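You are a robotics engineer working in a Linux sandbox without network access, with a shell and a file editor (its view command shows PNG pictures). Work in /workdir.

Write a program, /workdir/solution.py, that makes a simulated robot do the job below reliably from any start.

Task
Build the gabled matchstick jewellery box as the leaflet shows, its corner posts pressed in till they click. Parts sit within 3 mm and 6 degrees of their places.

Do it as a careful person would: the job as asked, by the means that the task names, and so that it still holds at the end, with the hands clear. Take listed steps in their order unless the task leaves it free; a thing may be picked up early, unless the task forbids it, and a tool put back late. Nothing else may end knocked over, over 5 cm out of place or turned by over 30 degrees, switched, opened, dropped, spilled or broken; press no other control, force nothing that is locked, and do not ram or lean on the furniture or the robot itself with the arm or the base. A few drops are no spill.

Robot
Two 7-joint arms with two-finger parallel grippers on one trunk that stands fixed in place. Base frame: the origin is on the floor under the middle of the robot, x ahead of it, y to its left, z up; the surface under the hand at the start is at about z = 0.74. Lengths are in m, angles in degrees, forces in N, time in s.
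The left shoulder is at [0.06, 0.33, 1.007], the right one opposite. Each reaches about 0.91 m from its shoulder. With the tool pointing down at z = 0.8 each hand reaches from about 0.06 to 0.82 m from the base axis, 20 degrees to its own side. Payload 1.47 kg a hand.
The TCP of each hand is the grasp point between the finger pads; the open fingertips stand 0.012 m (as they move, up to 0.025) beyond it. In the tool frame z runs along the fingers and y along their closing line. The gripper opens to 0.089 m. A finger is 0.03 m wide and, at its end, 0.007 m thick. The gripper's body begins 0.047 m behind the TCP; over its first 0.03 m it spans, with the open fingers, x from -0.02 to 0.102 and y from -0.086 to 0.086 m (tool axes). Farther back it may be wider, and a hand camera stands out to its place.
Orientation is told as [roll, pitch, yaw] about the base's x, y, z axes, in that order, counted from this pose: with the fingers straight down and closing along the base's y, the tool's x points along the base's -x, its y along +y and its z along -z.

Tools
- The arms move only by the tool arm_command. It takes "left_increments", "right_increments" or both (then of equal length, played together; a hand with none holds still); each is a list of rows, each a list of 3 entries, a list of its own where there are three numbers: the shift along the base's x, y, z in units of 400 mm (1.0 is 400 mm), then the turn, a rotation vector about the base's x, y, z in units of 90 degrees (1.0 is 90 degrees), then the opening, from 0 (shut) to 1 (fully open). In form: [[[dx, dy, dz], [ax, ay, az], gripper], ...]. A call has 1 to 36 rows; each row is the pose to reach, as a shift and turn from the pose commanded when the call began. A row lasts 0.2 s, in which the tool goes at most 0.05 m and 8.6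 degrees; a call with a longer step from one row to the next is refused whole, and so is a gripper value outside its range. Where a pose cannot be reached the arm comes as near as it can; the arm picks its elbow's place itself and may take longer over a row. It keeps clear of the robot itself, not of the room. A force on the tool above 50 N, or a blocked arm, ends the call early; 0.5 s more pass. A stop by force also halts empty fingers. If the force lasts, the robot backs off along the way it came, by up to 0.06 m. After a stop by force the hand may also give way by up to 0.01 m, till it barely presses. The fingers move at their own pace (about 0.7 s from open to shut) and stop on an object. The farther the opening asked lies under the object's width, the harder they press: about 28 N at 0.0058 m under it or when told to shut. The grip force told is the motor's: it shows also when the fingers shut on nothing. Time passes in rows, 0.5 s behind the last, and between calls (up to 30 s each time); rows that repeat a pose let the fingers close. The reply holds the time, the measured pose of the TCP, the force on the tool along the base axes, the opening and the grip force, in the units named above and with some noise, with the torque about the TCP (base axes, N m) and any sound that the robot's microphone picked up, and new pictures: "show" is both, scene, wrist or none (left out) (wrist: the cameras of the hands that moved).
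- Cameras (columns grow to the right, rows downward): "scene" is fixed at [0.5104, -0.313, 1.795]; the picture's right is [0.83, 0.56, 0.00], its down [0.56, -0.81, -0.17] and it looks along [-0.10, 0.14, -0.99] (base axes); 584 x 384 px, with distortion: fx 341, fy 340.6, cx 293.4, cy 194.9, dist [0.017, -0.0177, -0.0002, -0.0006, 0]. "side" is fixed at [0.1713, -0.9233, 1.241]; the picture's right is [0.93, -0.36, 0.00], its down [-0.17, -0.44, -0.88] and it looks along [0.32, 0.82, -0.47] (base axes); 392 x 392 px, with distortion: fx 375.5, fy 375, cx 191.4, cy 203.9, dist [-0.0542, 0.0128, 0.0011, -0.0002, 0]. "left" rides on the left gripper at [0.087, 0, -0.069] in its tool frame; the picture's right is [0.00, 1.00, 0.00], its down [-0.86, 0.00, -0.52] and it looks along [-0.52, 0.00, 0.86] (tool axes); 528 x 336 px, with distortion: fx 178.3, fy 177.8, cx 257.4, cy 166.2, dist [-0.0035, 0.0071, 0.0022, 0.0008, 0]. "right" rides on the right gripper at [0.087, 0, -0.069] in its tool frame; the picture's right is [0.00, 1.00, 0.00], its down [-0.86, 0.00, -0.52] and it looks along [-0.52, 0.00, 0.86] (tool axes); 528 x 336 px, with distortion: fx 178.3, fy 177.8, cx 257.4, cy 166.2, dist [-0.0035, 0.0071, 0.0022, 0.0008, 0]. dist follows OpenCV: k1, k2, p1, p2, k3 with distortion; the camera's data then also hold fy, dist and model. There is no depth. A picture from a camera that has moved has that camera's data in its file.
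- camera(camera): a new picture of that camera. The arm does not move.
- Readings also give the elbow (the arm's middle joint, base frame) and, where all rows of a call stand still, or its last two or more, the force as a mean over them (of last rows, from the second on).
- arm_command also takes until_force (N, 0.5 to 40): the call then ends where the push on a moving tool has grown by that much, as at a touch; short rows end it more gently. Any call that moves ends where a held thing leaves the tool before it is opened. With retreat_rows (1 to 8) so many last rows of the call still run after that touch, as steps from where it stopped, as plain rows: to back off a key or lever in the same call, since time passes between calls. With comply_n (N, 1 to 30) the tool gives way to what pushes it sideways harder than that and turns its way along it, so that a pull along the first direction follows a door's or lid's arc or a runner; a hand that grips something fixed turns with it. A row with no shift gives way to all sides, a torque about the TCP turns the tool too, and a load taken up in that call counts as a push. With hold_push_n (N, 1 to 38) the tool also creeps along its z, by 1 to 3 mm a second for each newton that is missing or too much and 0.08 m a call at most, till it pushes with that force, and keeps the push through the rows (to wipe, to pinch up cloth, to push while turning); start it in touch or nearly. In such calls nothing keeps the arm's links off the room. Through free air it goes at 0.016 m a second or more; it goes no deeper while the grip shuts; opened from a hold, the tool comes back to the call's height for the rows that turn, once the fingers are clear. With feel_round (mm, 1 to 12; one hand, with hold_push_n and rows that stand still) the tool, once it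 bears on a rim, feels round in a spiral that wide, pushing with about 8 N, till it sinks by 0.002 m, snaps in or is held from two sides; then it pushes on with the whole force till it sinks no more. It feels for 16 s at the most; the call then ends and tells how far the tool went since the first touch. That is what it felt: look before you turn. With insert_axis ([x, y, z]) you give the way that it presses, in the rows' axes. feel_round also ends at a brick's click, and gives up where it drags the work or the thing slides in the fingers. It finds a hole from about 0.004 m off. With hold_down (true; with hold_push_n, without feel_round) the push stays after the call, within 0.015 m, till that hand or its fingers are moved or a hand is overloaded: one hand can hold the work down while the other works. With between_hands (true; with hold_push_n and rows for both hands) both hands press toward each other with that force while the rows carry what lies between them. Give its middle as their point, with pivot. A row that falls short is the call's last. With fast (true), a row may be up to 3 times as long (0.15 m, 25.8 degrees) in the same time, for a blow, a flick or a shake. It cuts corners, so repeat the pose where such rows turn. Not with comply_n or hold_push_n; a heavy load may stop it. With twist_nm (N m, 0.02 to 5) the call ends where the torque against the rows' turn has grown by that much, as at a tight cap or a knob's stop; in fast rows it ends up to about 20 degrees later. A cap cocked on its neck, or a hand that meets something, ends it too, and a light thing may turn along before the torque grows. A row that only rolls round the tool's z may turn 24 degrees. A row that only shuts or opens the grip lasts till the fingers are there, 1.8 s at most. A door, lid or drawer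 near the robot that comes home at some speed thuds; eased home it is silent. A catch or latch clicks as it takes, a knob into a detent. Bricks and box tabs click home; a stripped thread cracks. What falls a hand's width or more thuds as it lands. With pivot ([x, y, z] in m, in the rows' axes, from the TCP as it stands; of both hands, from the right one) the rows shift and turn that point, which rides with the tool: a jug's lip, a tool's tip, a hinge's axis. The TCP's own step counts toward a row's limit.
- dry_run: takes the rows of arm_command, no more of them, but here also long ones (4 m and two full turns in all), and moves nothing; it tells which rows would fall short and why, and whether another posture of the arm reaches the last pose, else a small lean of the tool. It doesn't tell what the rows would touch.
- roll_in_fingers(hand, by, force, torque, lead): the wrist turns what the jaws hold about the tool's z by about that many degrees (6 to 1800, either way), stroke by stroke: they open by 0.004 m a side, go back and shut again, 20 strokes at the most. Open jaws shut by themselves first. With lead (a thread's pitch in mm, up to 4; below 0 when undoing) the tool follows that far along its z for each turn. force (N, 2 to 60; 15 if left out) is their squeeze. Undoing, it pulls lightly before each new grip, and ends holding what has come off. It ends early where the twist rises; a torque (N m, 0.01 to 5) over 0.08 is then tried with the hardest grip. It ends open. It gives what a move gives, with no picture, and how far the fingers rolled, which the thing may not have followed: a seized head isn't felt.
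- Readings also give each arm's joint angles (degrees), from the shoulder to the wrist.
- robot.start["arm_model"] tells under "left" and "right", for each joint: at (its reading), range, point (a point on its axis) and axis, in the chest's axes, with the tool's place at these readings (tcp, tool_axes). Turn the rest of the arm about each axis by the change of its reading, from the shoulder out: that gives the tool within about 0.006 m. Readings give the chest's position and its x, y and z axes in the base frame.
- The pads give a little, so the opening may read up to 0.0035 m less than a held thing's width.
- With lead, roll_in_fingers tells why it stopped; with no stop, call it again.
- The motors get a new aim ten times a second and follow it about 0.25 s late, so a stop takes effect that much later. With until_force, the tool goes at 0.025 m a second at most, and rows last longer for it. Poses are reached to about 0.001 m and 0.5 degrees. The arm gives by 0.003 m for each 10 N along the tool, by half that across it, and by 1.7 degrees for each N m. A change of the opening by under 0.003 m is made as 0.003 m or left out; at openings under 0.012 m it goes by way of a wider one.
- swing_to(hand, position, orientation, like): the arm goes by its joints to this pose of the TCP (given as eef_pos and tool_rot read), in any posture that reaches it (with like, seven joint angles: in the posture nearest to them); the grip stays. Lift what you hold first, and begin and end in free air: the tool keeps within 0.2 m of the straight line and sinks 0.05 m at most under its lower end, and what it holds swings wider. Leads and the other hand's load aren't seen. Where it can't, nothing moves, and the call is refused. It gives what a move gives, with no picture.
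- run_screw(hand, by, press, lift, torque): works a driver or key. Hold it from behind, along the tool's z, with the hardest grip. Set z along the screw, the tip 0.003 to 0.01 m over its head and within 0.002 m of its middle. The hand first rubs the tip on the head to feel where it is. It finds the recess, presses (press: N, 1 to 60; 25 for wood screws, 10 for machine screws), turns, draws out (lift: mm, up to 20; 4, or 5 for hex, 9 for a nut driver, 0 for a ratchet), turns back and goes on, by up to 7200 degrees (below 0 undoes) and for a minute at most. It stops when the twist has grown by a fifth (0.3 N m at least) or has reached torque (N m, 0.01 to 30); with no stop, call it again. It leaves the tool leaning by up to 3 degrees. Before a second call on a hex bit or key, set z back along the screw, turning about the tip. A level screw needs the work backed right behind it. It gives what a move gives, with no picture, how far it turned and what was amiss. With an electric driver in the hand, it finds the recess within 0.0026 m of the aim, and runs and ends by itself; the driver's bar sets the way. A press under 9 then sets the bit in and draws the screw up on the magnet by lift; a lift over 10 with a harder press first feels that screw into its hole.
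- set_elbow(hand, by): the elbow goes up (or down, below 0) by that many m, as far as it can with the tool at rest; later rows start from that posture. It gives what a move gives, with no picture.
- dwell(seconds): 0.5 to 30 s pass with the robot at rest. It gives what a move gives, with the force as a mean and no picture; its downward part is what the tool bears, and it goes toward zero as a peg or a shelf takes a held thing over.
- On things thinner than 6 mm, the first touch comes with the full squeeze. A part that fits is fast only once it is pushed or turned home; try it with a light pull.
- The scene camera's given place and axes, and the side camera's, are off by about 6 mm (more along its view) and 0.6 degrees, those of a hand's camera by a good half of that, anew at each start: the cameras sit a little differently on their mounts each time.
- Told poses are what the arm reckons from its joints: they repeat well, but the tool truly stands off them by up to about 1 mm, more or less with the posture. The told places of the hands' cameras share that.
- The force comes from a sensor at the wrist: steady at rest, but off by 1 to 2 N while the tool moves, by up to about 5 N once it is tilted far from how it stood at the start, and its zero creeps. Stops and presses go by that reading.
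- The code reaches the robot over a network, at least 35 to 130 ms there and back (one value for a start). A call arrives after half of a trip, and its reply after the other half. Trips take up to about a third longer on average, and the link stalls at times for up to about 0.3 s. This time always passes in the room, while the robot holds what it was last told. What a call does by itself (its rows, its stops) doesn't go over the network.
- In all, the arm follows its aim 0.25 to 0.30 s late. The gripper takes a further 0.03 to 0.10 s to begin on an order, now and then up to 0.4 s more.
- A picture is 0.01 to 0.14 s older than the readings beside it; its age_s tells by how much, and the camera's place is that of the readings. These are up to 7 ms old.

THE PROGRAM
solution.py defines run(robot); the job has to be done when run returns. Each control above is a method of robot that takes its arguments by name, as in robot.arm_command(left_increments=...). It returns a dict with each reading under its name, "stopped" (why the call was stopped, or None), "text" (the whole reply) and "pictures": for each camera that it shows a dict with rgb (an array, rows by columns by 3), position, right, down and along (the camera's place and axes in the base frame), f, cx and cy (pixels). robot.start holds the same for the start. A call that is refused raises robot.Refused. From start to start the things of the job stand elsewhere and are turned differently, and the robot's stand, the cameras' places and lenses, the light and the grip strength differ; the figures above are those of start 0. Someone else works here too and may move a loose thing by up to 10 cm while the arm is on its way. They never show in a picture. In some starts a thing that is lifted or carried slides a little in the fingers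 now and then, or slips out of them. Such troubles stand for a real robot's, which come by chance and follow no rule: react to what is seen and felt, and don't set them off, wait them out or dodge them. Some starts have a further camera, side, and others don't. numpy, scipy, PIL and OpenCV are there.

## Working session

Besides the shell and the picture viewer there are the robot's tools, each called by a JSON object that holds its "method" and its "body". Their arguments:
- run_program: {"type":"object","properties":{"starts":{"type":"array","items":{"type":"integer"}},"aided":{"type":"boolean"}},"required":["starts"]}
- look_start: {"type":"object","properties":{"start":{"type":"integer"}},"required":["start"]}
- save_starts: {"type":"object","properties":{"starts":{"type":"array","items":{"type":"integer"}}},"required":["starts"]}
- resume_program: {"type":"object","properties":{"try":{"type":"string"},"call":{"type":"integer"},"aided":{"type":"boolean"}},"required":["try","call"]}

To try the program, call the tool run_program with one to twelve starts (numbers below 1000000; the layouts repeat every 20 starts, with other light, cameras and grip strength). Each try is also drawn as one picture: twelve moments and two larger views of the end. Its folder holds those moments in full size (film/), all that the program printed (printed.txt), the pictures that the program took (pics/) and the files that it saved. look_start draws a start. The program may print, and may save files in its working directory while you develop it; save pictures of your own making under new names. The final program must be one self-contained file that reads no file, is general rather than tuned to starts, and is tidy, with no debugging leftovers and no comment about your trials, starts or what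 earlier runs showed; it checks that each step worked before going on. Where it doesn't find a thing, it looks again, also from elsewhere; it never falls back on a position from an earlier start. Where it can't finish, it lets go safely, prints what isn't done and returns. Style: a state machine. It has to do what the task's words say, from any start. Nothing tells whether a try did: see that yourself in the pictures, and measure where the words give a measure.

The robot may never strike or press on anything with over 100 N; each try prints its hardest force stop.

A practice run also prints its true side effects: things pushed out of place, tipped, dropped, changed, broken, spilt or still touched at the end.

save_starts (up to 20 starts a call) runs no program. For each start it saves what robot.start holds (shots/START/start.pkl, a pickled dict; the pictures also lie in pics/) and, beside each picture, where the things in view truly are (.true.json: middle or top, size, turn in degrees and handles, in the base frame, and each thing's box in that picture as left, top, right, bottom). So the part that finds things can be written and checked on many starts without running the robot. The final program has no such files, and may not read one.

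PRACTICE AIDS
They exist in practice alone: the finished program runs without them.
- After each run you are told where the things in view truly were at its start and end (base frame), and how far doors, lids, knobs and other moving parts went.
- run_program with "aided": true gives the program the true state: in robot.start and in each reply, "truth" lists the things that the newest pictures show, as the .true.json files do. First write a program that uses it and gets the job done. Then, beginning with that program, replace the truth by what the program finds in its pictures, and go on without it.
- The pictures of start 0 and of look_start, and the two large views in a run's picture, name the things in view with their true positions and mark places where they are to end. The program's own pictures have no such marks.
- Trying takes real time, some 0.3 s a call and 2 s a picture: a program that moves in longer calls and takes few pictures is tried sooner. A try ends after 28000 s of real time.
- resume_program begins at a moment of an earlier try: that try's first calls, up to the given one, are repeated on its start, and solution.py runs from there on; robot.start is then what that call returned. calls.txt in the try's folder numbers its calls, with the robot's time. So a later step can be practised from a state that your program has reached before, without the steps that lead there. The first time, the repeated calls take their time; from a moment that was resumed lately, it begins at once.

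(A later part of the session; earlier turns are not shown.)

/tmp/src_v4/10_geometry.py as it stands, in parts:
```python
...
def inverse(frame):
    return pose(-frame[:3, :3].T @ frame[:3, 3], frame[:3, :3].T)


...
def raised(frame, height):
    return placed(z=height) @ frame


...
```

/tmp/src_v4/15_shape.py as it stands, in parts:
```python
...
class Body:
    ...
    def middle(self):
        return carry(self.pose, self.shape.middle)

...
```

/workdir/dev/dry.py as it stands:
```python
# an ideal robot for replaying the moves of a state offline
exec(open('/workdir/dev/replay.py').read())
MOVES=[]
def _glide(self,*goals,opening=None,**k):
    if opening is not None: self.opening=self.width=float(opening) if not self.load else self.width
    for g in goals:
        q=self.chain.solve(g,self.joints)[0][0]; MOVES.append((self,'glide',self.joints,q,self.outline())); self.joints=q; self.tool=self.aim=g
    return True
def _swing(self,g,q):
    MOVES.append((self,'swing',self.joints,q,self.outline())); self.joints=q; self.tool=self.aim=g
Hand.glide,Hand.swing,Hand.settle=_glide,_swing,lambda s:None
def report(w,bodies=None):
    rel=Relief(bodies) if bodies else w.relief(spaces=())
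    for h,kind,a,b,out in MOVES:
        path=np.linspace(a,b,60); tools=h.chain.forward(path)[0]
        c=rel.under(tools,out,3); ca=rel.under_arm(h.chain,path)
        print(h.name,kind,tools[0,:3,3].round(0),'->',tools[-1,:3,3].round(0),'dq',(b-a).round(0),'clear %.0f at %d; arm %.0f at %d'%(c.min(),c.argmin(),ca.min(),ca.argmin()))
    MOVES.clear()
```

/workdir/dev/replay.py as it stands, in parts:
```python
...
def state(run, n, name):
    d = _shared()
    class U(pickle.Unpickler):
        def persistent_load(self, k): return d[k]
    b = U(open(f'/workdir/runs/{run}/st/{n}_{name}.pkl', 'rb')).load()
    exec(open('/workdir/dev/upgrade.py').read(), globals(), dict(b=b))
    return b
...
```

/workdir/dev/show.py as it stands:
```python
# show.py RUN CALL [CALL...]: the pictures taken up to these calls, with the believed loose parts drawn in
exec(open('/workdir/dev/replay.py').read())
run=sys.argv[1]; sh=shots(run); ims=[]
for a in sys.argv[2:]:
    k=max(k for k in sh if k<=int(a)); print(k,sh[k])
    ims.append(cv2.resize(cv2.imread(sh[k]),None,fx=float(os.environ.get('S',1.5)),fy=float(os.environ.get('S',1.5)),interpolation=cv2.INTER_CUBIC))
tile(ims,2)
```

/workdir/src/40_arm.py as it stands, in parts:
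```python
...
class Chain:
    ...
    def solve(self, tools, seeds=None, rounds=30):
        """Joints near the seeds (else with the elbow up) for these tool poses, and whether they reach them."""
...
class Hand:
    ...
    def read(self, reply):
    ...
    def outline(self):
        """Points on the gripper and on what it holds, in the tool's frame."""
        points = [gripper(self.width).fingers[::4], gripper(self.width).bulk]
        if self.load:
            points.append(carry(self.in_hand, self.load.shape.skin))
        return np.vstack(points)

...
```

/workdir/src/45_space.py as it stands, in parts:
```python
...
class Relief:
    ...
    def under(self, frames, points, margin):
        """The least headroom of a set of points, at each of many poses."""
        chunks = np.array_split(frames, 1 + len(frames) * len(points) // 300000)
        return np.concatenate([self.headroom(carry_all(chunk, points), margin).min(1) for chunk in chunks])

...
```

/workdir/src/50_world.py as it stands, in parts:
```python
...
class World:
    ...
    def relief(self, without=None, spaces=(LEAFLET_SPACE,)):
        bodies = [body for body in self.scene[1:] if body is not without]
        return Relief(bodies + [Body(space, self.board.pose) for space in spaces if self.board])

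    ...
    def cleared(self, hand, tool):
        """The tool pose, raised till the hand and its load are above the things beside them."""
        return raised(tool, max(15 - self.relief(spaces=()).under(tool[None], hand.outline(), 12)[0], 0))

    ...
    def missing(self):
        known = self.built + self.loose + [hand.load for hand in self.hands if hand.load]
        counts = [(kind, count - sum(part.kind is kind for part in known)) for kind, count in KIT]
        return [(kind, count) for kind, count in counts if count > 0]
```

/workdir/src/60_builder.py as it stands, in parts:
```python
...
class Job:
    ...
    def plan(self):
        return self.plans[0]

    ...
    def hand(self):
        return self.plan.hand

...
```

{"method": "run_program", "body": {"starts": [41,42,44,46,50,53,56,58], "aided": true}}

```text
start 41: the program ran to its end; ended at 1902 s after 1196 calls; force stops 0; side effects: none; picture: runs/027_start41/film.png
truly, at the start (base frame, m): ring cushion middle [0.491, -0.068, 0.763], turned -80.0 degrees; earring dish middle [0.505, -0.145, 0.763], turned -108.0 degrees; earring dish middle [0.482, -0.227, 0.763], turned -90.0 degrees; long wall middle [0.727, 0.345, 0.788], turned -90.0 degrees; long wall middle [0.68, 0.345, 0.788], turned -90.0 degrees; end wall middle [0.633, 0.4, 0.788], turned -90.0 degrees; end wall middle [0.633, 0.29, 0.788], turned -90.0 degrees; lid board middle [0.512, 0.075, 0.769], turned -90.0 degrees; gable end middle [0.532, 0.35, 0.778], turned -90.0 degrees; gable end middle [0.584, 0.35, 0.778], turned 90.0 degrees; roof panel middle [0.587, -0.15, 0.762], turned -90.0 degrees; roof panel middle [0.699, -0.15, 0.762], turned 90.0 degrees; ridge middle [0.715, -0.296, 0.769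], turned 37.0 degrees; finial middle [0.583, -0.365, 0.747], turned -177.0 degrees; finial middle [0.475, -0.292, 0.762], turned -83.0 degrees; corner post middle [0.473, 0.445, 0.794], turned -90.0 degrees
truly, at the end (base frame, m): ring cushion middle [0.49, -0.068, 0.763], turned -80.0 degrees; earring dish middle [0.504, -0.145, 0.763], turned -108.0 degrees; earring dish middle [0.481, -0.227, 0.763], turned -90.0 degrees; long wall middle [0.625, 0.076, 0.804], turned -90.0 degrees; long wall middle [0.709, 0.077, 0.804], turned -90.0 degrees; end wall middle [0.667, 0.156, 0.804], turned -179.0 degrees; end wall middle [0.667, -0.003, 0.804], turned -180.0 degrees; lid board middle [0.667, 0.076, 0.857], turned -90.0 degrees; gable end middle [0.667, 0.149, 0.874], turned -180.0 degrees; gable end middle [0.668, 0.002, 0.874], turned 0.0 degrees; roof panel middle [0.63, 0.076, 0.877], turned -90.0 degrees; roof panel middle [0.705, 0.076, 0.877], turned 90.0 degrees; ridge middle [0.668, 0.076, 0.905], turned 90.0 degrees; finial middle [0.583, -0.365, 0.747], turned -177.0 degrees; finial middle [0.475, -0.292, 0.763], turned -83.0 degrees; corner post middle [0.624, 0.156, 0.8], turned -90.0 degrees
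Hitch: the post has left the fingers.
Hitch: the long wall has left the fingers.
Hitch: the fingers did not close on the long wall.
Hitch: the end wall has left the fingers.
Hitch: the end wall has left the fingers.
Hitch: the lid has left the fingers.
Hitch: the gable has left the fingers.
Hitch: the gable has left the fingers.
Hitch: the gable has left the fingers.
END #1196 3136s hitches 9 left 0

start 42: the program ran to its end; ended at 3700 s after 2034 calls; force stops 0; side effects: none; picture: runs/027_start42/film.png
truly, at the start (base frame, m): ring cushion middle [0.553, -0.179, 0.763], turned 38.0 degrees; earring dish middle [0.512, -0.258, 0.763], turned -112.0 degrees; earring dish middle [0.532, -0.327, 0.763], turned -90.0 degrees; long wall middle [0.777, 0.245, 0.788], turned -90.0 degrees; long wall middle [0.73, 0.245, 0.788], turned -90.0 degrees; end wall middle [0.683, 0.3, 0.788], turned -90.0 degrees; end wall middle [0.683, 0.19, 0.788], turned -90.0 degrees; lid board middle [0.562, -0.025, 0.769], turned -90.0 degrees; gable end middle [0.582, 0.25, 0.778], turned -90.0 degrees; gable end middle [0.634, 0.25, 0.778], turned 90.0 degrees; roof panel middle [0.637, -0.25, 0.762], turned -90.0 degrees; roof panel middle [0.749, -0.25, 0.762], turned 90.0 degrees; ridge middle [0.712, -0.393, 0.769], turned 0.0 degrees; finial middle [0.509, -0.369, 0.762], turned -46.0 degrees; finial middle [0.553, -0.374, 0.762], turned 42.0 degrees; corner post middle [0.523, 0.345, 0.794], turned -90.0 degrees
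truly, at the end (base frame, m): ring cushion middle [0.547, -0.179, 0.763], turned 40.0 degrees; earring dish middle [0.508, -0.259, 0.763], turned -111.0 degrees; earring dish middle [0.529, -0.327, 0.763], turned -89.0 degrees; long wall middle [0.752, -0.02, 0.814], turned -89.0 degrees; long wall middle [0.815, -0.041, 0.759], turned -175.0 degrees; end wall middle [0.663, 0.302, 0.788], turned -89.0 degrees; end wall middle [0.712, -0.101, 0.804], turned 1.0 degrees; lid board middle [0.553, -0.025, 0.769], turned -89.0 degrees; gable end middle [0.567, 0.251, 0.778], turned -89.0 degrees; gable end middle [0.618, 0.253, 0.778], turned 91.0 degrees; roof panel middle [0.632, -0.248, 0.762], turned -89.0 degrees; roof panel middle [0.744, -0.246, 0.762], turned 91.0 degrees; ridge middle [0.711, -0.389, 0.769], turned 1.0 degrees; finial middle [0.507, -0.37, 0.763], turned -45.0 degrees; finial middle [0.551, -0.374, 0.763], turned 43.0 degrees; corner post middle [0.75, 0.06, 0.8], turned -179.0 degrees
Hitch: the long wall has left the fingers.
Hitch: there is no way over for the long wall.
Hitch: there is no way over for the long wall.
Hitch: there is no way over for the long wall.
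Hitch: there is no way over for the long wall.
Hitch: there is no way over for the long wall.
Hitch: there is no way over for the long wall.
Hitch: there is no way over for the long wall.
Hitch: there is no way over for the long wall.
Hitch: there is no way over for the long wall.
Hitch: there is no way over for the long wall.
Hitch: there is no way over for the long wall.
Hitch: there is no way over for the long wall.
Hitch: there is no way over for the long wall.
Hitch: there is no way over for the long wall.
Hitch: there is no way over for the long wall.
Hitch: there is no way over for the long wall.
Hitch: there is no way over for the long wall.
Hitch: there is no way over for the long wall.
Hitch: the board is not where it was.
Hitch: the board is not where it was.
Hitch: the board is not where it was.
Hitch: the board is not where it was.
Hitch: the board is not where it was.
Hitch: the board is not where it was.
Hitch: the board is not where it was.
Hitch: the long wall does not sit in its place.
GIVEUP #1349 ['long wall', 'long wall']
GIVEUP #1627 ['long wall']
Hitch: the end wall has left the fingers.
GIVEUP #2032 ['end wall']
Not done: end wall, lid, gable, gable, roof panel, roof panel, ridge
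END #2034 6240s hitches 28 left 7

start 44: the program ran to its end; ended at 4660 s after 2641 calls; force stops 0; side effects: none; picture: runs/027_start44/film.png
truly, at the start (base frame, m): ring cushion middle [0.382, -0.083, 0.763], turned -90.0 degrees; earring dish middle [0.383, -0.349, 0.758], turned -89.0 degrees; earring dish middle [0.378, -0.252, 0.763], turned 2.0 degrees; long wall middle [0.627, 0.345, 0.788], turned -90.0 degrees; long wall middle [0.58, 0.345, 0.788], turned -90.0 degrees; end wall middle [0.533, 0.4, 0.788], turned -90.0 degrees; end wall middle [0.533, 0.29, 0.788], turned -90.0 degrees; lid board middle [0.384, 0.099, 0.769], turned 88.0 degrees; gable end middle [0.432, 0.35, 0.778], turned -90.0 degrees; gable end middle [0.484, 0.35, 0.778], turned 90.0 degrees; roof panel middle [0.483, -0.14, 0.762], turned 83.0 degrees; roof panel middle [0.599, -0.15, 0.762], turned 90.0 degrees; ridge middle [0.59, -0.275, 0.769], turned 20.0 degrees; finial middle [0.309, -0.283, 0.747], turned 82.0 degrees; finial middle [0.436, -0.333, 0.762], turned 136.0 degrees; corner post middle [0.373, 0.445, 0.794], turned -90.0 degrees
truly, at the end (base frame, m): ring cushion middle [0.382, -0.083, 0.763], turned -90.0 degrees; earring dish middle [0.383, -0.35, 0.757], turned -90.0 degrees; earring dish middle [0.378, -0.252, 0.763], turned 2.0 degrees; long wall middle [0.612, 0.076, 0.804], turned -90.0 degrees; long wall middle [0.526, 0.076, 0.804], turned -90.0 degrees; end wall middle [0.571, 0.072, 0.77], turned -180.0 degrees; end wall middle [0.569, -0.004, 0.804], turned -180.0 degrees; lid board middle [0.569, 0.075, 0.857], turned 90.0 degrees; gable end middle [0.569, 0.149, 0.874], turned 0.0 degrees; gable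 end middle [0.569, 0.022, 0.865], turned 1.0 degrees; roof panel middle [0.483, -0.14, 0.762], turned 83.0 degrees; roof panel middle [0.625, -0.095, 0.77], turned 91.0 degrees; ridge middle [0.59, -0.275, 0.769], turned 20.0 degrees; finial middle [0.309, -0.283, 0.747], turned 82.0 degrees; finial middle [0.436, -0.333, 0.762], turned 136.0 degrees; corner post middle [0.611, 0.156, 0.8], turned -90.0 degrees
Hitch: the long wall has left the fingers.
Hitch: the long wall has left the fingers.
Hitch: the end wall has left the fingers.
Hitch: the end wall has left the fingers.
Hitch: the end wall has left the fingers.
Hitch: the fingers did not close on the end wall.
Hitch: the fingers met something beside the end wall.
GIVEUP #1153 ['end wall']
Hitch: the gable has left the fingers.
Hitch: there is no way over for the gable.
Hitch: there is no way over for the gable.
Hitch: there is no way over for the gable.
Hitch: the gable has left the fingers.
Hitch: the roof panel has left the fingers.
Hitch: the fingers did not close on the roof panel.
Hitch: the fingers did not close on the roof panel.
Hitch: the fingers did not close on the roof panel.
Hitch: the fingers did not close on the roof panel.
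Hitch: the fingers did not close on the roof panel.
Hitch: the fingers did not close on the roof panel.
Hitch: the fingers did not close on the roof panel.
Hitch: there is no way over for the roof panel.
Hitch: the fingers did not close on the roof panel.
Hitch: the fingers did not close on the roof panel.
Hitch: the fingers did not close on the roof panel.
Hitch: the fingers did not close on the roof panel.
Hitch: the other hand met the roof panel.
Hitch: the fingers did not close on the roof panel.
Hitch: the fingers did not close on the roof panel.
GIVEUP #2634 ['roof panel', 'roof panel']
Not done: roof panel, roof panel, ridge
END #2637 7519s hitches 28 left 3

start 46: the program ran to its end; ended at 2147 s after 1352 calls; force stops 0; side effects: none; picture: runs/027_start46/film.png
truly, at the start (base frame, m): ring cushion middle [0.314, -0.244, 0.763], turned -88.0 degrees; earring dish middle [0.274, -0.309, 0.758], turned 1.0 degrees; earring dish middle [0.304, -0.392, 0.763], turned -121.0 degrees; long wall middle [0.577, 0.195, 0.788], turned -90.0 degrees; long wall middle [0.53, 0.195, 0.788], turned -90.0 degrees; end wall middle [0.483, 0.25, 0.788], turned -90.0 degrees; end wall middle [0.483, 0.14, 0.788], turned -90.0 degrees; lid board middle [0.362, -0.075, 0.769], turned -90.0 degrees; gable end middle [0.382, 0.2, 0.778], turned -90.0 degrees; gable end middle [0.434, 0.2, 0.778], turned 90.0 degrees; roof panel middle [0.437, -0.3, 0.762], turned -90.0 degrees; roof panel middle [0.561, -0.309, 0.762], turned 107.0 degrees; ridge middle [0.512, -0.443, 0.769], turned 0.0 degrees; finial middle [0.373, -0.411, 0.762], turned -14.0 degrees; finial middle [0.325, -0.308, 0.762], turned 42.0 degrees; corner post middle [0.323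, 0.295, 0.794], turned -90.0 degrees
truly, at the end (base frame, m): ring cushion middle [0.314, -0.244, 0.763], turned -88.0 degrees; earring dish middle [0.274, -0.309, 0.758], turned 0.0 degrees; earring dish middle [0.304, -0.392, 0.763], turned -121.0 degrees; long wall middle [0.562, -0.075, 0.804], turned -90.0 degrees; long wall middle [0.476, -0.076, 0.805], turned 90.0 degrees; end wall middle [0.518, 0.005, 0.804], turned 0.0 degrees; end wall middle [0.519, -0.155, 0.804], turned -180.0 degrees; lid board middle [0.518, -0.076, 0.857], turned -90.0 degrees; gable end middle [0.517, -0.001, 0.874], turned -180.0 degrees; gable end middle [0.518, -0.149, 0.874], turned 1.0 degrees; roof panel middle [0.481, -0.076, 0.877], turned -90.0 degrees; roof panel middle [0.555, -0.075, 0.877], turned 90.0 degrees; ridge middle [0.518, -0.075, 0.905], turned -90.0 degrees; finial middle [0.373, -0.411, 0.763], turned -14.0 degrees; finial middle [0.325, -0.308, 0.763], turned 42.0 degrees; corner post middle [0.476, 0.005, 0.8], turned -180.0 degrees
Hitch: the long wall has left the fingers.
Hitch: the long wall has left the fingers.
Hitch: the long wall has left the fingers.
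Hitch: the end wall has left the fingers.
Hitch: the end wall has left the fingers.
Hitch: the gable has left the fingers.
Hitch: the fingers did not close on the gable.
Hitch: the fingers did not close on the gable.
Hitch: the fingers did not close on the gable.
Hitch: the fingers did not close on the gable.
Hitch: the roof panel has left the fingers.
Hitch: the roof panel has left the fingers.
Hitch: the ridge has left the fingers.
Hitch: the ridge has left the fingers.
END #1352 3443s hitches 14 left 0

start 50: the program ran to its end; ended at 1852 s after 1211 calls; force stops 0; side effects: none; picture: runs/027_start50/film.png
truly, at the start (base frame, m): ring cushion middle [0.432, -0.133, 0.763], turned -90.0 degrees; earring dish middle [0.407, -0.202, 0.763], turned -177.0 degrees; earring dish middle [0.382, -0.371, 0.762], turned 113.0 degrees; long wall middle [0.677, 0.295, 0.788], turned -90.0 degrees; long wall middle [0.63, 0.295, 0.788], turned -90.0 degrees; end wall middle [0.583, 0.35, 0.788], turned -90.0 degrees; end wall middle [0.583, 0.24, 0.788], turned -90.0 degrees; lid board middle [0.462, 0.025, 0.769], turned -90.0 degrees; gable end middle [0.482, 0.3, 0.778], turned -90.0 degrees; gable end middle [0.534, 0.3, 0.778], turned 90.0 degrees; roof panel middle [0.537, -0.2, 0.762], turned -90.0 degrees; roof panel middle [0.649, -0.2, 0.762], turned 90.0 degrees; ridge middle [0.633, -0.349, 0.769], turned -33.0 degrees; finial middle [0.463, -0.179, 0.762], turned -147.0 degrees; finial middle [0.484, -0.309, 0.762], turned -86.0 degrees; corner post middle [0.423, 0.395, 0.794], turned -90.0 degrees
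truly, at the end (base frame, m): ring cushion middle [0.427, -0.135, 0.763], turned -89.0 degrees; earring dish middle [0.403, -0.204, 0.763], turned -176.0 degrees; earring dish middle [0.38, -0.374, 0.761], turned 112.0 degrees; long wall middle [0.654, 0.027, 0.804], turned -89.0 degrees; long wall middle [0.569, 0.025, 0.805], turned -89.0 degrees; end wall middle [0.613, -0.055, 0.804], turned 1.0 degrees; end wall middle [0.61, 0.106, 0.804], turned 2.0 degrees; lid board middle [0.611, 0.026, 0.857], turned -88.0 degrees; gable end middle [0.608, 0.099, 0.874], turned -178.0 degrees; gable end middle [0.613, -0.048, 0.874], turned 2.0 degrees; roof panel middle [0.574, 0.024, 0.877], turned -88.0 degrees; roof panel middle [0.648, 0.027, 0.877], turned 92.0 degrees; ridge middle [0.611, 0.026, 0.905], turned 92.0 degrees; finial middle [0.459, -0.18, 0.763], turned -146.0 degrees; finial middle [0.482, -0.31, 0.763], turned -85.0 degrees; corner post middle [0.652, 0.106, 0.8], turned -179.0 degrees
Hitch: the long wall has left the fingers.
Hitch: the long wall has left the fingers.
Hitch: the long wall has left the fingers.
Hitch: the end wall has left the fingers.
Hitch: the board is not where it was.
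Hitch: the board is not where it was.
Hitch: the board is not where it was.
Hitch: the board is not where it was.
Hitch: the gable has left the fingers.
Hitch: the roof panel has left the fingers.
Hitch: the roof panel has left the fingers.
END #1211 2997s hitches 11 left 0

start 53: the program ran to its end; ended at 3819 s after 2202 calls; force stops 0; side effects: none; picture: runs/027_start53/film.png
truly, at the start (base frame, m): ring cushion middle [0.46, -0.069, 0.763], turned 35.0 degrees; earring dish middle [0.482, -0.157, 0.763], turned -90.0 degrees; earring dish middle [0.46, -0.248, 0.763], turned 167.0 degrees; long wall middle [0.727, 0.345, 0.788], turned -90.0 degrees; long wall middle [0.68, 0.345, 0.788], turned -90.0 degrees; end wall middle [0.633, 0.4, 0.788], turned -90.0 degrees; end wall middle [0.633, 0.29, 0.788], turned -90.0 degrees; lid board middle [0.512, 0.075, 0.769], turned -90.0 degrees; gable end middle [0.532, 0.35, 0.778], turned -90.0 degrees; gable end middle [0.584, 0.35, 0.778], turned 90.0 degrees; roof panel middle [0.587, -0.15, 0.762], turned -90.0 degrees; roof panel middle [0.699, -0.15, 0.762], turned 90.0 degrees; ridge middle [0.716, -0.256, 0.769], turned -2.0 degrees; finial middle [0.599, -0.281, 0.762], turned 46.0 degrees; finial middle [0.567, -0.368, 0.747], turned -179.0 degrees; corner post middle [0.473, 0.445, 0.794], turned -90.0 degrees
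truly, at the end (base frame, m): ring cushion middle [0.46, -0.069, 0.763], turned 35.0 degrees; earring dish middle [0.482, -0.157, 0.763], turned -90.0 degrees; earring dish middle [0.46, -0.248, 0.763], turned 168.0 degrees; long wall middle [0.626, 0.075, 0.804], turned 90.0 degrees; long wall middle [0.711, 0.076, 0.804], turned -90.0 degrees; end wall middle [0.714, 0.089, 0.854], turned 90.0 degrees; end wall middle [0.668, 0.155, 0.804], turned -180.0 degrees; lid board middle [0.67, 0.074, 0.857], turned -90.0 degrees; gable end middle [0.669, 0.152, 0.875], turned -180.0 degrees; gable end middle [0.669, 0.0, 0.874], turned 0.0 degrees; roof panel middle [0.587, -0.15, 0.762], turned -90.0 degrees; roof panel middle [0.698, 0.081, 0.885], turned 78.0 degrees; ridge middle [0.716, -0.256, 0.769], turned -2.0 degrees; finial middle [0.599, -0.281, 0.762], turned 46.0 degrees; finial middle [0.567, -0.368, 0.747], turned -179.0 degrees; corner post middle [0.711, -0.005, 0.8], turned 180.0 degrees
Hitch: the long wall has left the fingers.
Hitch: the long wall has left the fingers.
Hitch: there is no way over for the long wall.
Hitch: the end wall has left the fingers.
Hitch: the end wall has left the fingers.
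Hitch: the fingers did not close on the end wall.
Hitch: the fingers did not close on the end wall.
GIVEUP #1244 ['end wall']
Hitch: the gable has left the fingers.
Hitch: the left hand did not get where it was sent.
Hitch: the fingers did not close on the gable.
Hitch: the gable has left the fingers.
Hitch: the gable has left the fingers.
Hitch: the roof panel has left the fingers.
Hitch: the roof panel has left the fingers.
Hitch: the left hand did not get where it was sent.
Hitch: the left hand did not get where it was sent.
Hitch: the left hand did not get where it was sent.
Hitch: there is no way over for the roof panel.
Hitch: the left hand did not get where it was sent.
Hitch: the left hand did not get where it was sent.
Hitch: the left hand did not get where it was sent.
Hitch: the left hand did not get where it was sent.
Hitch: there is no way over for the roof panel.
Hitch: the left hand did not get where it was sent.
Hitch: the left hand did not get where it was sent.
Hitch: the left hand did not get where it was sent.
Hitch: the left hand did not get where it was sent.
Hitch: the left hand did not get where it was sent.
Hitch: there is no way over for the roof panel.
Hitch: the left hand did not get where it was sent.
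The gable has left its place.
GIVEUP #2198 ['gable']
Not done: gable, roof panel, roof panel, ridge
END #2200 6398s hitches 30 left 4

start 56: the program ran to its end; ended at 2864 s after 1807 calls; force stops 0; side effects: none; picture: runs/027_start56/film.png
truly, at the start (base frame, m): ring cushion middle [0.355, -0.28, 0.763], turned -18.0 degrees; earring dish middle [0.273, -0.527, 0.758], turned 6.0 degrees; earring dish middle [0.276, -0.455, 0.758], turned -180.0 degrees; long wall middle [0.577, 0.145, 0.788], turned -90.0 degrees; long wall middle [0.53, 0.145, 0.788], turned -90.0 degrees; end wall middle [0.483, 0.2, 0.788], turned -90.0 degrees; end wall middle [0.483, 0.09, 0.788], turned -90.0 degrees; lid board middle [0.362, -0.125, 0.769], turned -90.0 degrees; gable end middle [0.382, 0.15, 0.778], turned -90.0 degrees; gable end middle [0.434, 0.15, 0.778], turned 90.0 degrees; roof panel middle [0.437, -0.35, 0.762], turned -90.0 degrees; roof panel middle [0.549, -0.35, 0.762], turned 90.0 degrees; ridge middle [0.604, -0.501, 0.769], turned 41.0 degrees; finial middle [0.327, -0.363, 0.762], turned 43.0 degrees; finial middle [0.334, -0.507, 0.763], turned 149.0 degrees; corner post middle [0.323, 0.245, 0.794], turned -90.0 degrees
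truly, at the end (base frame, m): ring cushion middle [0.355, -0.28, 0.763], turned -18.0 degrees; earring dish middle [0.272, -0.527, 0.757], turned 5.0 degrees; earring dish middle [0.275, -0.455, 0.758], turned 180.0 degrees; long wall middle [0.477, -0.125, 0.804], turned -90.0 degrees; long wall middle [0.561, -0.124, 0.804], turned -90.0 degrees; end wall middle [0.519, -0.045, 0.804], turned 180.0 degrees; end wall middle [0.519, -0.204, 0.804], turned -180.0 degrees; lid board middle [0.518, -0.124, 0.857], turned -90.0 degrees; gable end middle [0.518, -0.198, 0.874], turned 0.0 degrees; gable end middle [0.518, -0.051, 0.874], turned 180.0 degrees; roof panel middle [0.481, -0.125, 0.877], turned -90.0 degrees; roof panel middle [0.556, -0.125, 0.877], turned 90.0 degrees; ridge middle [0.518, -0.125, 0.905], turned 90.0 degrees; finial middle [0.327, -0.363, 0.763], turned 43.0 degrees; finial middle [0.334, -0.507, 0.763], turned 149.0 degrees; corner post middle [0.477, -0.205, 0.8], turned -179.0 degrees
Hitch: the long wall has left the fingers.
Hitch: the long wall has left the fingers.
Hitch: the end wall has left the fingers.
Hitch: the end wall has left the fingers.
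Hitch: the end wall has left the fingers.
Hitch: the lid has left the fingers.
Hitch: the gable has left the fingers.
Hitch: the gable has left the fingers.
Hitch: there is no way over for the gable.
Hitch: there is no way over for the gable.
Hitch: there is no way over for the gable.
Hitch: the gable did not go in.
Hitch: the fingers did not close on the gable.
Hitch: the fingers did not close on the gable.
Hitch: the fingers did not close on the gable.
Hitch: the fingers did not close on the gable.
Hitch: the fingers did not close on the gable.
Hitch: the roof panel has left the fingers.
Hitch: the roof panel has left the fingers.
Hitch: the roof panel has left the fingers.
END #1804 4791s hitches 20 left 0

start 58: the program ran to its end; ended at 2040 s after 1297 calls; force stops 0; side effects: none; picture: runs/027_start58/film.png
truly, at the start (base frame, m): ring cushion middle [0.389, -0.209, 0.763], turned 35.0 degrees; earring dish middle [0.556, -0.417, 0.763], turned 105.0 degrees; earring dish middle [0.432, -0.354, 0.763], turned 22.0 degrees; long wall middle [0.677, 0.245, 0.788], turned -90.0 degrees; long wall middle [0.63, 0.245, 0.788], turned -90.0 degrees; end wall middle [0.583, 0.3, 0.788], turned -90.0 degrees; end wall middle [0.583, 0.19, 0.788], turned -90.0 degrees; lid board middle [0.469, -0.014, 0.769], turned 92.0 degrees; gable end middle [0.482, 0.25, 0.778], turned -90.0 degrees; gable end middle [0.534, 0.25, 0.778], turned 90.0 degrees; roof panel middle [0.537, -0.25, 0.762], turned -90.0 degrees; roof panel middle [0.634, -0.222, 0.762], turned 87.0 degrees; ridge middle [0.64, -0.387, 0.769], turned 65.0 degrees; finial middle [0.493, -0.418, 0.762], turned 50.0 degrees; finial middle [0.552, -0.149, 0.762], turned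 107.0 degrees; corner post middle [0.423, 0.345, 0.794], turned -90.0 degrees
truly, at the end (base frame, m): ring cushion middle [0.389, -0.209, 0.763], turned 35.0 degrees; earring dish middle [0.556, -0.417, 0.763], turned 105.0 degrees; earring dish middle [0.432, -0.354, 0.763], turned 22.0 degrees; long wall middle [0.661, -0.024, 0.804], turned 90.0 degrees; long wall middle [0.576, -0.025, 0.804], turned 91.0 degrees; end wall middle [0.618, 0.055, 0.804], turned 1.0 degrees; end wall middle [0.619, -0.104, 0.804], turned -180.0 degrees; lid board middle [0.618, -0.025, 0.857], turned -90.0 degrees; gable end middle [0.617, 0.05, 0.874], turned -180.0 degrees; gable end middle [0.618, -0.098, 0.874], turned 0.0 degrees; roof panel middle [0.581, -0.025, 0.877], turned -89.0 degrees; roof panel middle [0.655, -0.024, 0.877], turned 91.0 degrees; ridge middle [0.618, -0.024, 0.905], turned 91.0 degrees; finial middle [0.493, -0.418, 0.763], turned 50.0 degrees; finial middle [0.552, -0.149, 0.762], turned 107.0 degrees; corner post middle [0.575, 0.055, 0.8], turned -90.0 degrees
Hitch: the long wall has left the fingers.
Hitch: the long wall has left the fingers.
Hitch: the end wall has left the fingers.
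Hitch: the end wall has left the fingers.
Hitch: the gable has left the fingers.
Hitch: the gable has left the fingers.
Hitch: the gable has left the fingers.
Hitch: the roof panel has left the fingers.
Hitch: the roof panel has left the fingers.
Hitch: the ridge has left the fingers.
Hitch: the ridge has left the fingers.
END #1297 3344s hitches 11 left 0
```

```bash
cd /workdir
f() { grep -v "choose\|measure\|insert\|carrier\|inspect\|grasp\|release\|recover\| width\|rss" ; }; sed -n '/INJECT drop of long/,$p' runs/027_start42/log.txt | f | cut -c1-190 | head -90
```

```text
    INJECT drop of long wall at [766.  28. 904.] moving [ -2. -25.   0.]
    HITCH the long wall has left the fingers
#300 709s survey 
#350 831s approach long wall left cost 3.1 lean 20/20 w 5 open 21/21 at [777. 246. 788.] to [730. 245. 751.] STOP
    pick long wall share 0.71 col 0.96 off [0.4 0.3 0. ] [ 0.   -0.   -0.01] shift [0.44 0.64 0.11] true-seen [-0.2 -0.9 -0.2] tilt 0 019_pick.jpg
#360 877s carry 
    HITCH there is no way over for the long wall
#363 883s carry 
    HITCH there is no way over for the long wall
#366 889s carry 
    HITCH there is no way over for the long wall
#368 893s abandon 
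      #369 arm_command stopped in row 13 (left hand): the force on the tool changed by as muc []
#386 931s survey 
#432 1067s approach long wall left cost 3.2 lean 20/20 w 5 open 21/21 at [777. 246. 788.] to [730. 245. 751.] STOP
    pick long wall share 0.54 col 0.96 off [ 0.22  0.07 -0.  ] [-0.    0.    0.22] shift [ 0.63  0.75 -0.05] true-seen [ 0.1  0.1 -0.2] tilt 0 020_pick.jpg
#442 1111s carry 
    HITCH there is no way over for the long wall
#445 1117s carry 
    HITCH there is no way over for the long wall
#448 1122s carry 
    HITCH there is no way over for the long wall
#450 1126s abandon 
      #451 arm_command stopped in row 13 (left hand): the force on the tool changed by as muc []
#468 1166s survey 
#517 1301s approach long wall left cost 2.9 lean 20/20 w 5 open 21/21 at [776. 246. 788.] to [730. 245. 751.] STOP
    pick long wall share 0.56 col 0.96 off [ 0.21 -0.02 -0.  ] [-0.    0.    0.15] shift [ 0.74  0.55 -0.22] true-seen [-0.3 -0.3 -0.2] tilt 0 021_pick.jpg
#527 1349s carry 
    HITCH there is no way over for the long wall
#530 1355s carry 
    HITCH there is no way over for the long wall
#533 1361s carry 
    HITCH there is no way over for the long wall
#535 1365s abandon 
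      #536 arm_command stopped in row 13 (left hand): the force on the tool changed by as muc []
#553 1426s drag 
#553 1426s shove 
    shove left long wall [773.05 245.43 799.99] [-127.28 -127.28    0.  ] [ 0.24 -0.24 -0.94]
#573 1509s survey 
#623 1691s approach long wall left cost 2.9 lean 20/20 w 5 open 21/21 at [776. 246. 788.] to [730. 245. 751.] STOP
    pick long wall share 0.59 col 0.96 off [-0.02 -0.02 -0.  ] [-0.   -0.    0.03] shift [0.72 0.72 0.04] true-seen [-0.2 -0.3 -0.2] tilt 0 022_pick.jpg
#633 1741s carry 
    HITCH there is no way over for the long wall
#636 1749s carry 
    HITCH there is no way over for the long wall
#639 1756s carry 
    HITCH there is no way over for the long wall
#641 1762s abandon 
      #642 arm_command stopped in row 13 (left hand): the force on the tool changed by as muc []
#659 1805s survey 
#705 1911s approach long wall right cost 1.0 lean 20/20 w 5 open 21/21 at [794. -66. 797.] to [676. -25. 767.]
    pick long wall share 0.00 col -0.40 off [-0.06  0.14 -0.  ] [-0.   -0.   -1.49] shift [ 0.12  0.48 -0.26] true-seen [ -4.1  22.2 -31.3] tilt 91 023_pick.jpg
#725 2026s approach long wall left cost 2.8 lean 20/20 w 5 open 21/21 at [776. 247. 788.] to [730. 245. 751.] STOP
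    pick long wall share 0.43 col 0.96 off [ 0.19  0.1  -0.  ] [-0.    0.    0.08] shift [ 1.03  1.27 -0.31] true-seen [ 0.  -0.8 -0.3] tilt 0 024_pick.jpg
#735 2076s carry 
    HITCH there is no way over for the long wall
#738 2082s carry 
    HITCH there is no way over for the long wall
#741 2090s carry 
    HITCH there is no way over for the long wall
#743 2096s abandon 
      #744 arm_command stopped in row 10 (left hand): the force on the tool changed by as muc []
#760 2225s drag 
#760 2229s shove 
    shove left long wall [779.1  246.42 788.22] [  0. 195.   0.] [ 0.34 -0.   -0.94]
      #765 arm_command stopped in row 5 (left hand): the force on the tool changed by as much []
#781 2357s approach long wall left cost 3.4 lean 20/20 w 5 open 21/21 at [769. 246. 788.] to [730. 245. 751.] STOP
    pick long wall share 0.57 col 0.96 off [ 0.25 -0.04 -0.  ] [ 0.   -0.   -0.22] shift [ 1.32  0.87 -0.3 ] true-seen [ 4.2 -0.5  0.3] tilt 6 025_pick.jpg
#789 2398s carry 
    HITCH there is no way over for the long wall
#792 2406s carry 
    HITCH there is no way over for the long wall
#795 2412s carry 
    HITCH there is no way over for the long wall
#797 2417s abandon 
      #798 arm_command stopped in row 10 (left hand): the force on the tool changed by as muc []
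#813 2537s drag 
#813 2546s shove 
    shove left long wall [779.19 244.78 788.27] [51.96 30.    0.  ] [ 0.3   0.17 -0.94]
      #818 arm_command stopped in row 3 (left hand): the force on the tool changed by as much []
#834 2680s drag 
#834 2683s shove 
    shove left long wall [778.88 244.66 788.16] [-75.   0.   0.] [ 0.34 -0.   -0.94]
      #840 arm_command stopped in row 7 (left hand): the force on the tool changed by as much []
#855 2748s approach long wall left cost 0.6 lean 13/10 w 5 open 21/21 at [769. 248. 803.] to [676. -25. 767.]
    pick long wall share 0.50 col 0.21 off [-1.15 -0.52  0.  ] [0.3  5.64 1.57] shift [ 6.02 -0.2  -0.04] true-seen [ -0.9  -1.2 -15.2] tilt 6 026_pick.jpg
#863 2777s carry 
#875 2810s align watchers 2
    slid [ 0.88  0.08 14.66 -0.61 -0.62 -0.42] 0.7652173913043478 False (0, 0) 291.4
#891 2849s align watchers 2
```

```bash
cd /workdir && python dev/show.py 027_start42 296 299 318 322 | cat; sed -n '286,302p' runs/027_start42/calls.txt | tr '\n' ';'; python - <<'EOF'
exec(open('/workdir/dev/dry.py').read())
b=state('027_start42',360,'carry'); w=b.world; job=b.job; hand=job.hand
print([(p.kind.name,p.middle.round()) for p in w.loose if p.middle[1]>0], w.missing())
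over = raised(job.goal, job.stroke + 10) @ inverse(hand.in_hand)
tool=w.cleared(hand,over); print(hand.tool, hand.joints, tool, job.plan.put_joints, hand.chain.solve(tool,job.plan.put_joints))
rel=w.relief(); print(rel.under(np.array([hand.tool,tool]),hand.outline(),12), w.relief(spaces=()).under(np.array([hand.tool,tool]),hand.outline(),12))
for h in (0,40,80,120,160):
    q,ok=hand.chain.solve(raised(hand.tool,h),hand.joints); print(h,q,ok)
EOF
```

```text
296 /workdir/runs/027_start42/pics/335_left.png
296 /workdir/runs/027_start42/pics/335_left.png
318 /workdir/runs/027_start42/pics/358_left.png
318 /workdir/runs/027_start42/pics/358_left.png
286 439.3 s swing_to;287 440.5 s arm_command;288 441.7 s arm_command;289 442.8 s dwell;290 442.9 s camera;291 444.1 s arm_command;292 445.6 s swing_to;293 447.0 s swing_to;294 448.1 s arm_command;295 449.1 s dwell;296 449.2 s camera;297 450.8 s arm_command;298 452.4 s swing_to;299 453.4 s dwell;300 453.7 s camera;301 473.6 s arm_command;302 476.0 s swing_to;[('end wall', array([682., 301., 788.])), ('end wall', array([682., 190., 788.])), ('gable', array([633., 250., 778.])), ('gable', array([581., 250., 778.]))] [(<__main__.Kind object at 0x7f3a91af9910>, 1)]
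[[  0.     1.     0.   777.  ]
 [  0.94  -0.    -0.34 248.  ]
 [ -0.34   0.    -0.94 832.3 ]
 [  0.     0.     0.     1.  ]] [-0.8 66.2  3.4 38.4 17.4 75.6 86. ] [[  0.    -1.     0.   729.7 ]
 [ -0.94  -0.     0.34 242.81]
 [ -0.34  -0.    -0.94 843.55]
 [  0.     0.     0.     1.  ]] [ 13.76  56.03  -0.04  58.14 -20.42  71.88 -68.84] (array([[ 13.8 ,  54.39,   0.04,  56.67, -20.16,  74.83, -69.86]]), array([ True]))
[ 3.63 15.  ] [ 3.63 15.  ]
0 [[-0.8  66.25  3.37 38.41 17.37 75.6  86.  ]] [ True]
40 [[-0.83 67.22  3.49 30.25 16.83 82.47 88.14]] [ True]
80 [[-2.42 70.32 14.12 18.86  6.43 90.19 92.34]] [False]
120 [[-0.9  74.02 18.42  5.66  1.69 98.73 94.53]] [False]
160 [[-9.02 52.45 23.25 41.99  1.02 83.74 95.49]] [False]
```

View /workdir/v/a.png

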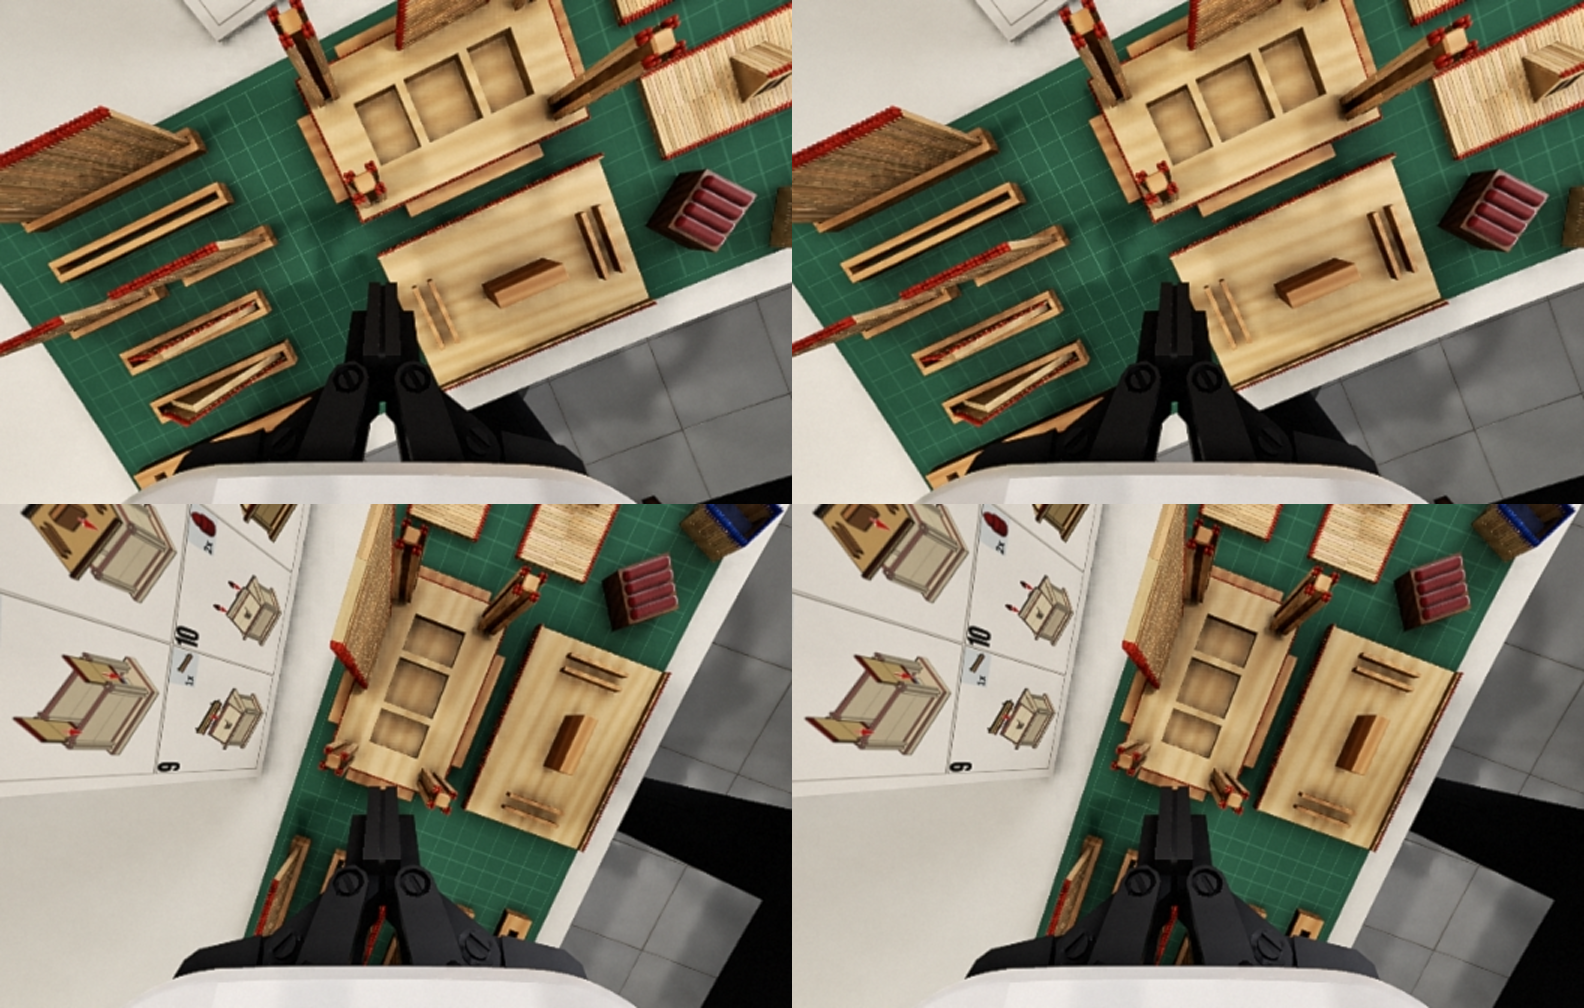

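```bash
cd /workdir && ls && wc -l src/*.py && ls runs | tail -30
```

```text
__pycache__
build.sh
dev
pics
rs.sh
runs
shots
solution.py
src
start0
v
    10 src/00_head.py
   153 src/10_geometry.py
    59 src/15_shape.py
   182 src/20_parts.py
   240 src/30_vision.py
   242 src/35_finding.py
   292 src/40_arm.py
   102 src/45_space.py
   250 src/47_grasp.py
   134 src/48_shove.py
   401 src/50_world.py
   480 src/60_builder.py
  2545 total
019_start9
020_start1
020_start13
020_start15
020_start2
021_start11
021_start19
021_start3
021_start4
021_start6
022_start11
023_start11
024_start22
024_start28
024_start30
024_start32
024_start34
024_start36
024_start37
024_start38
025_start7
026_start7
027_start41
027_start42
027_start44
027_start46
027_start50
027_start53
027_start56
027_start58
```

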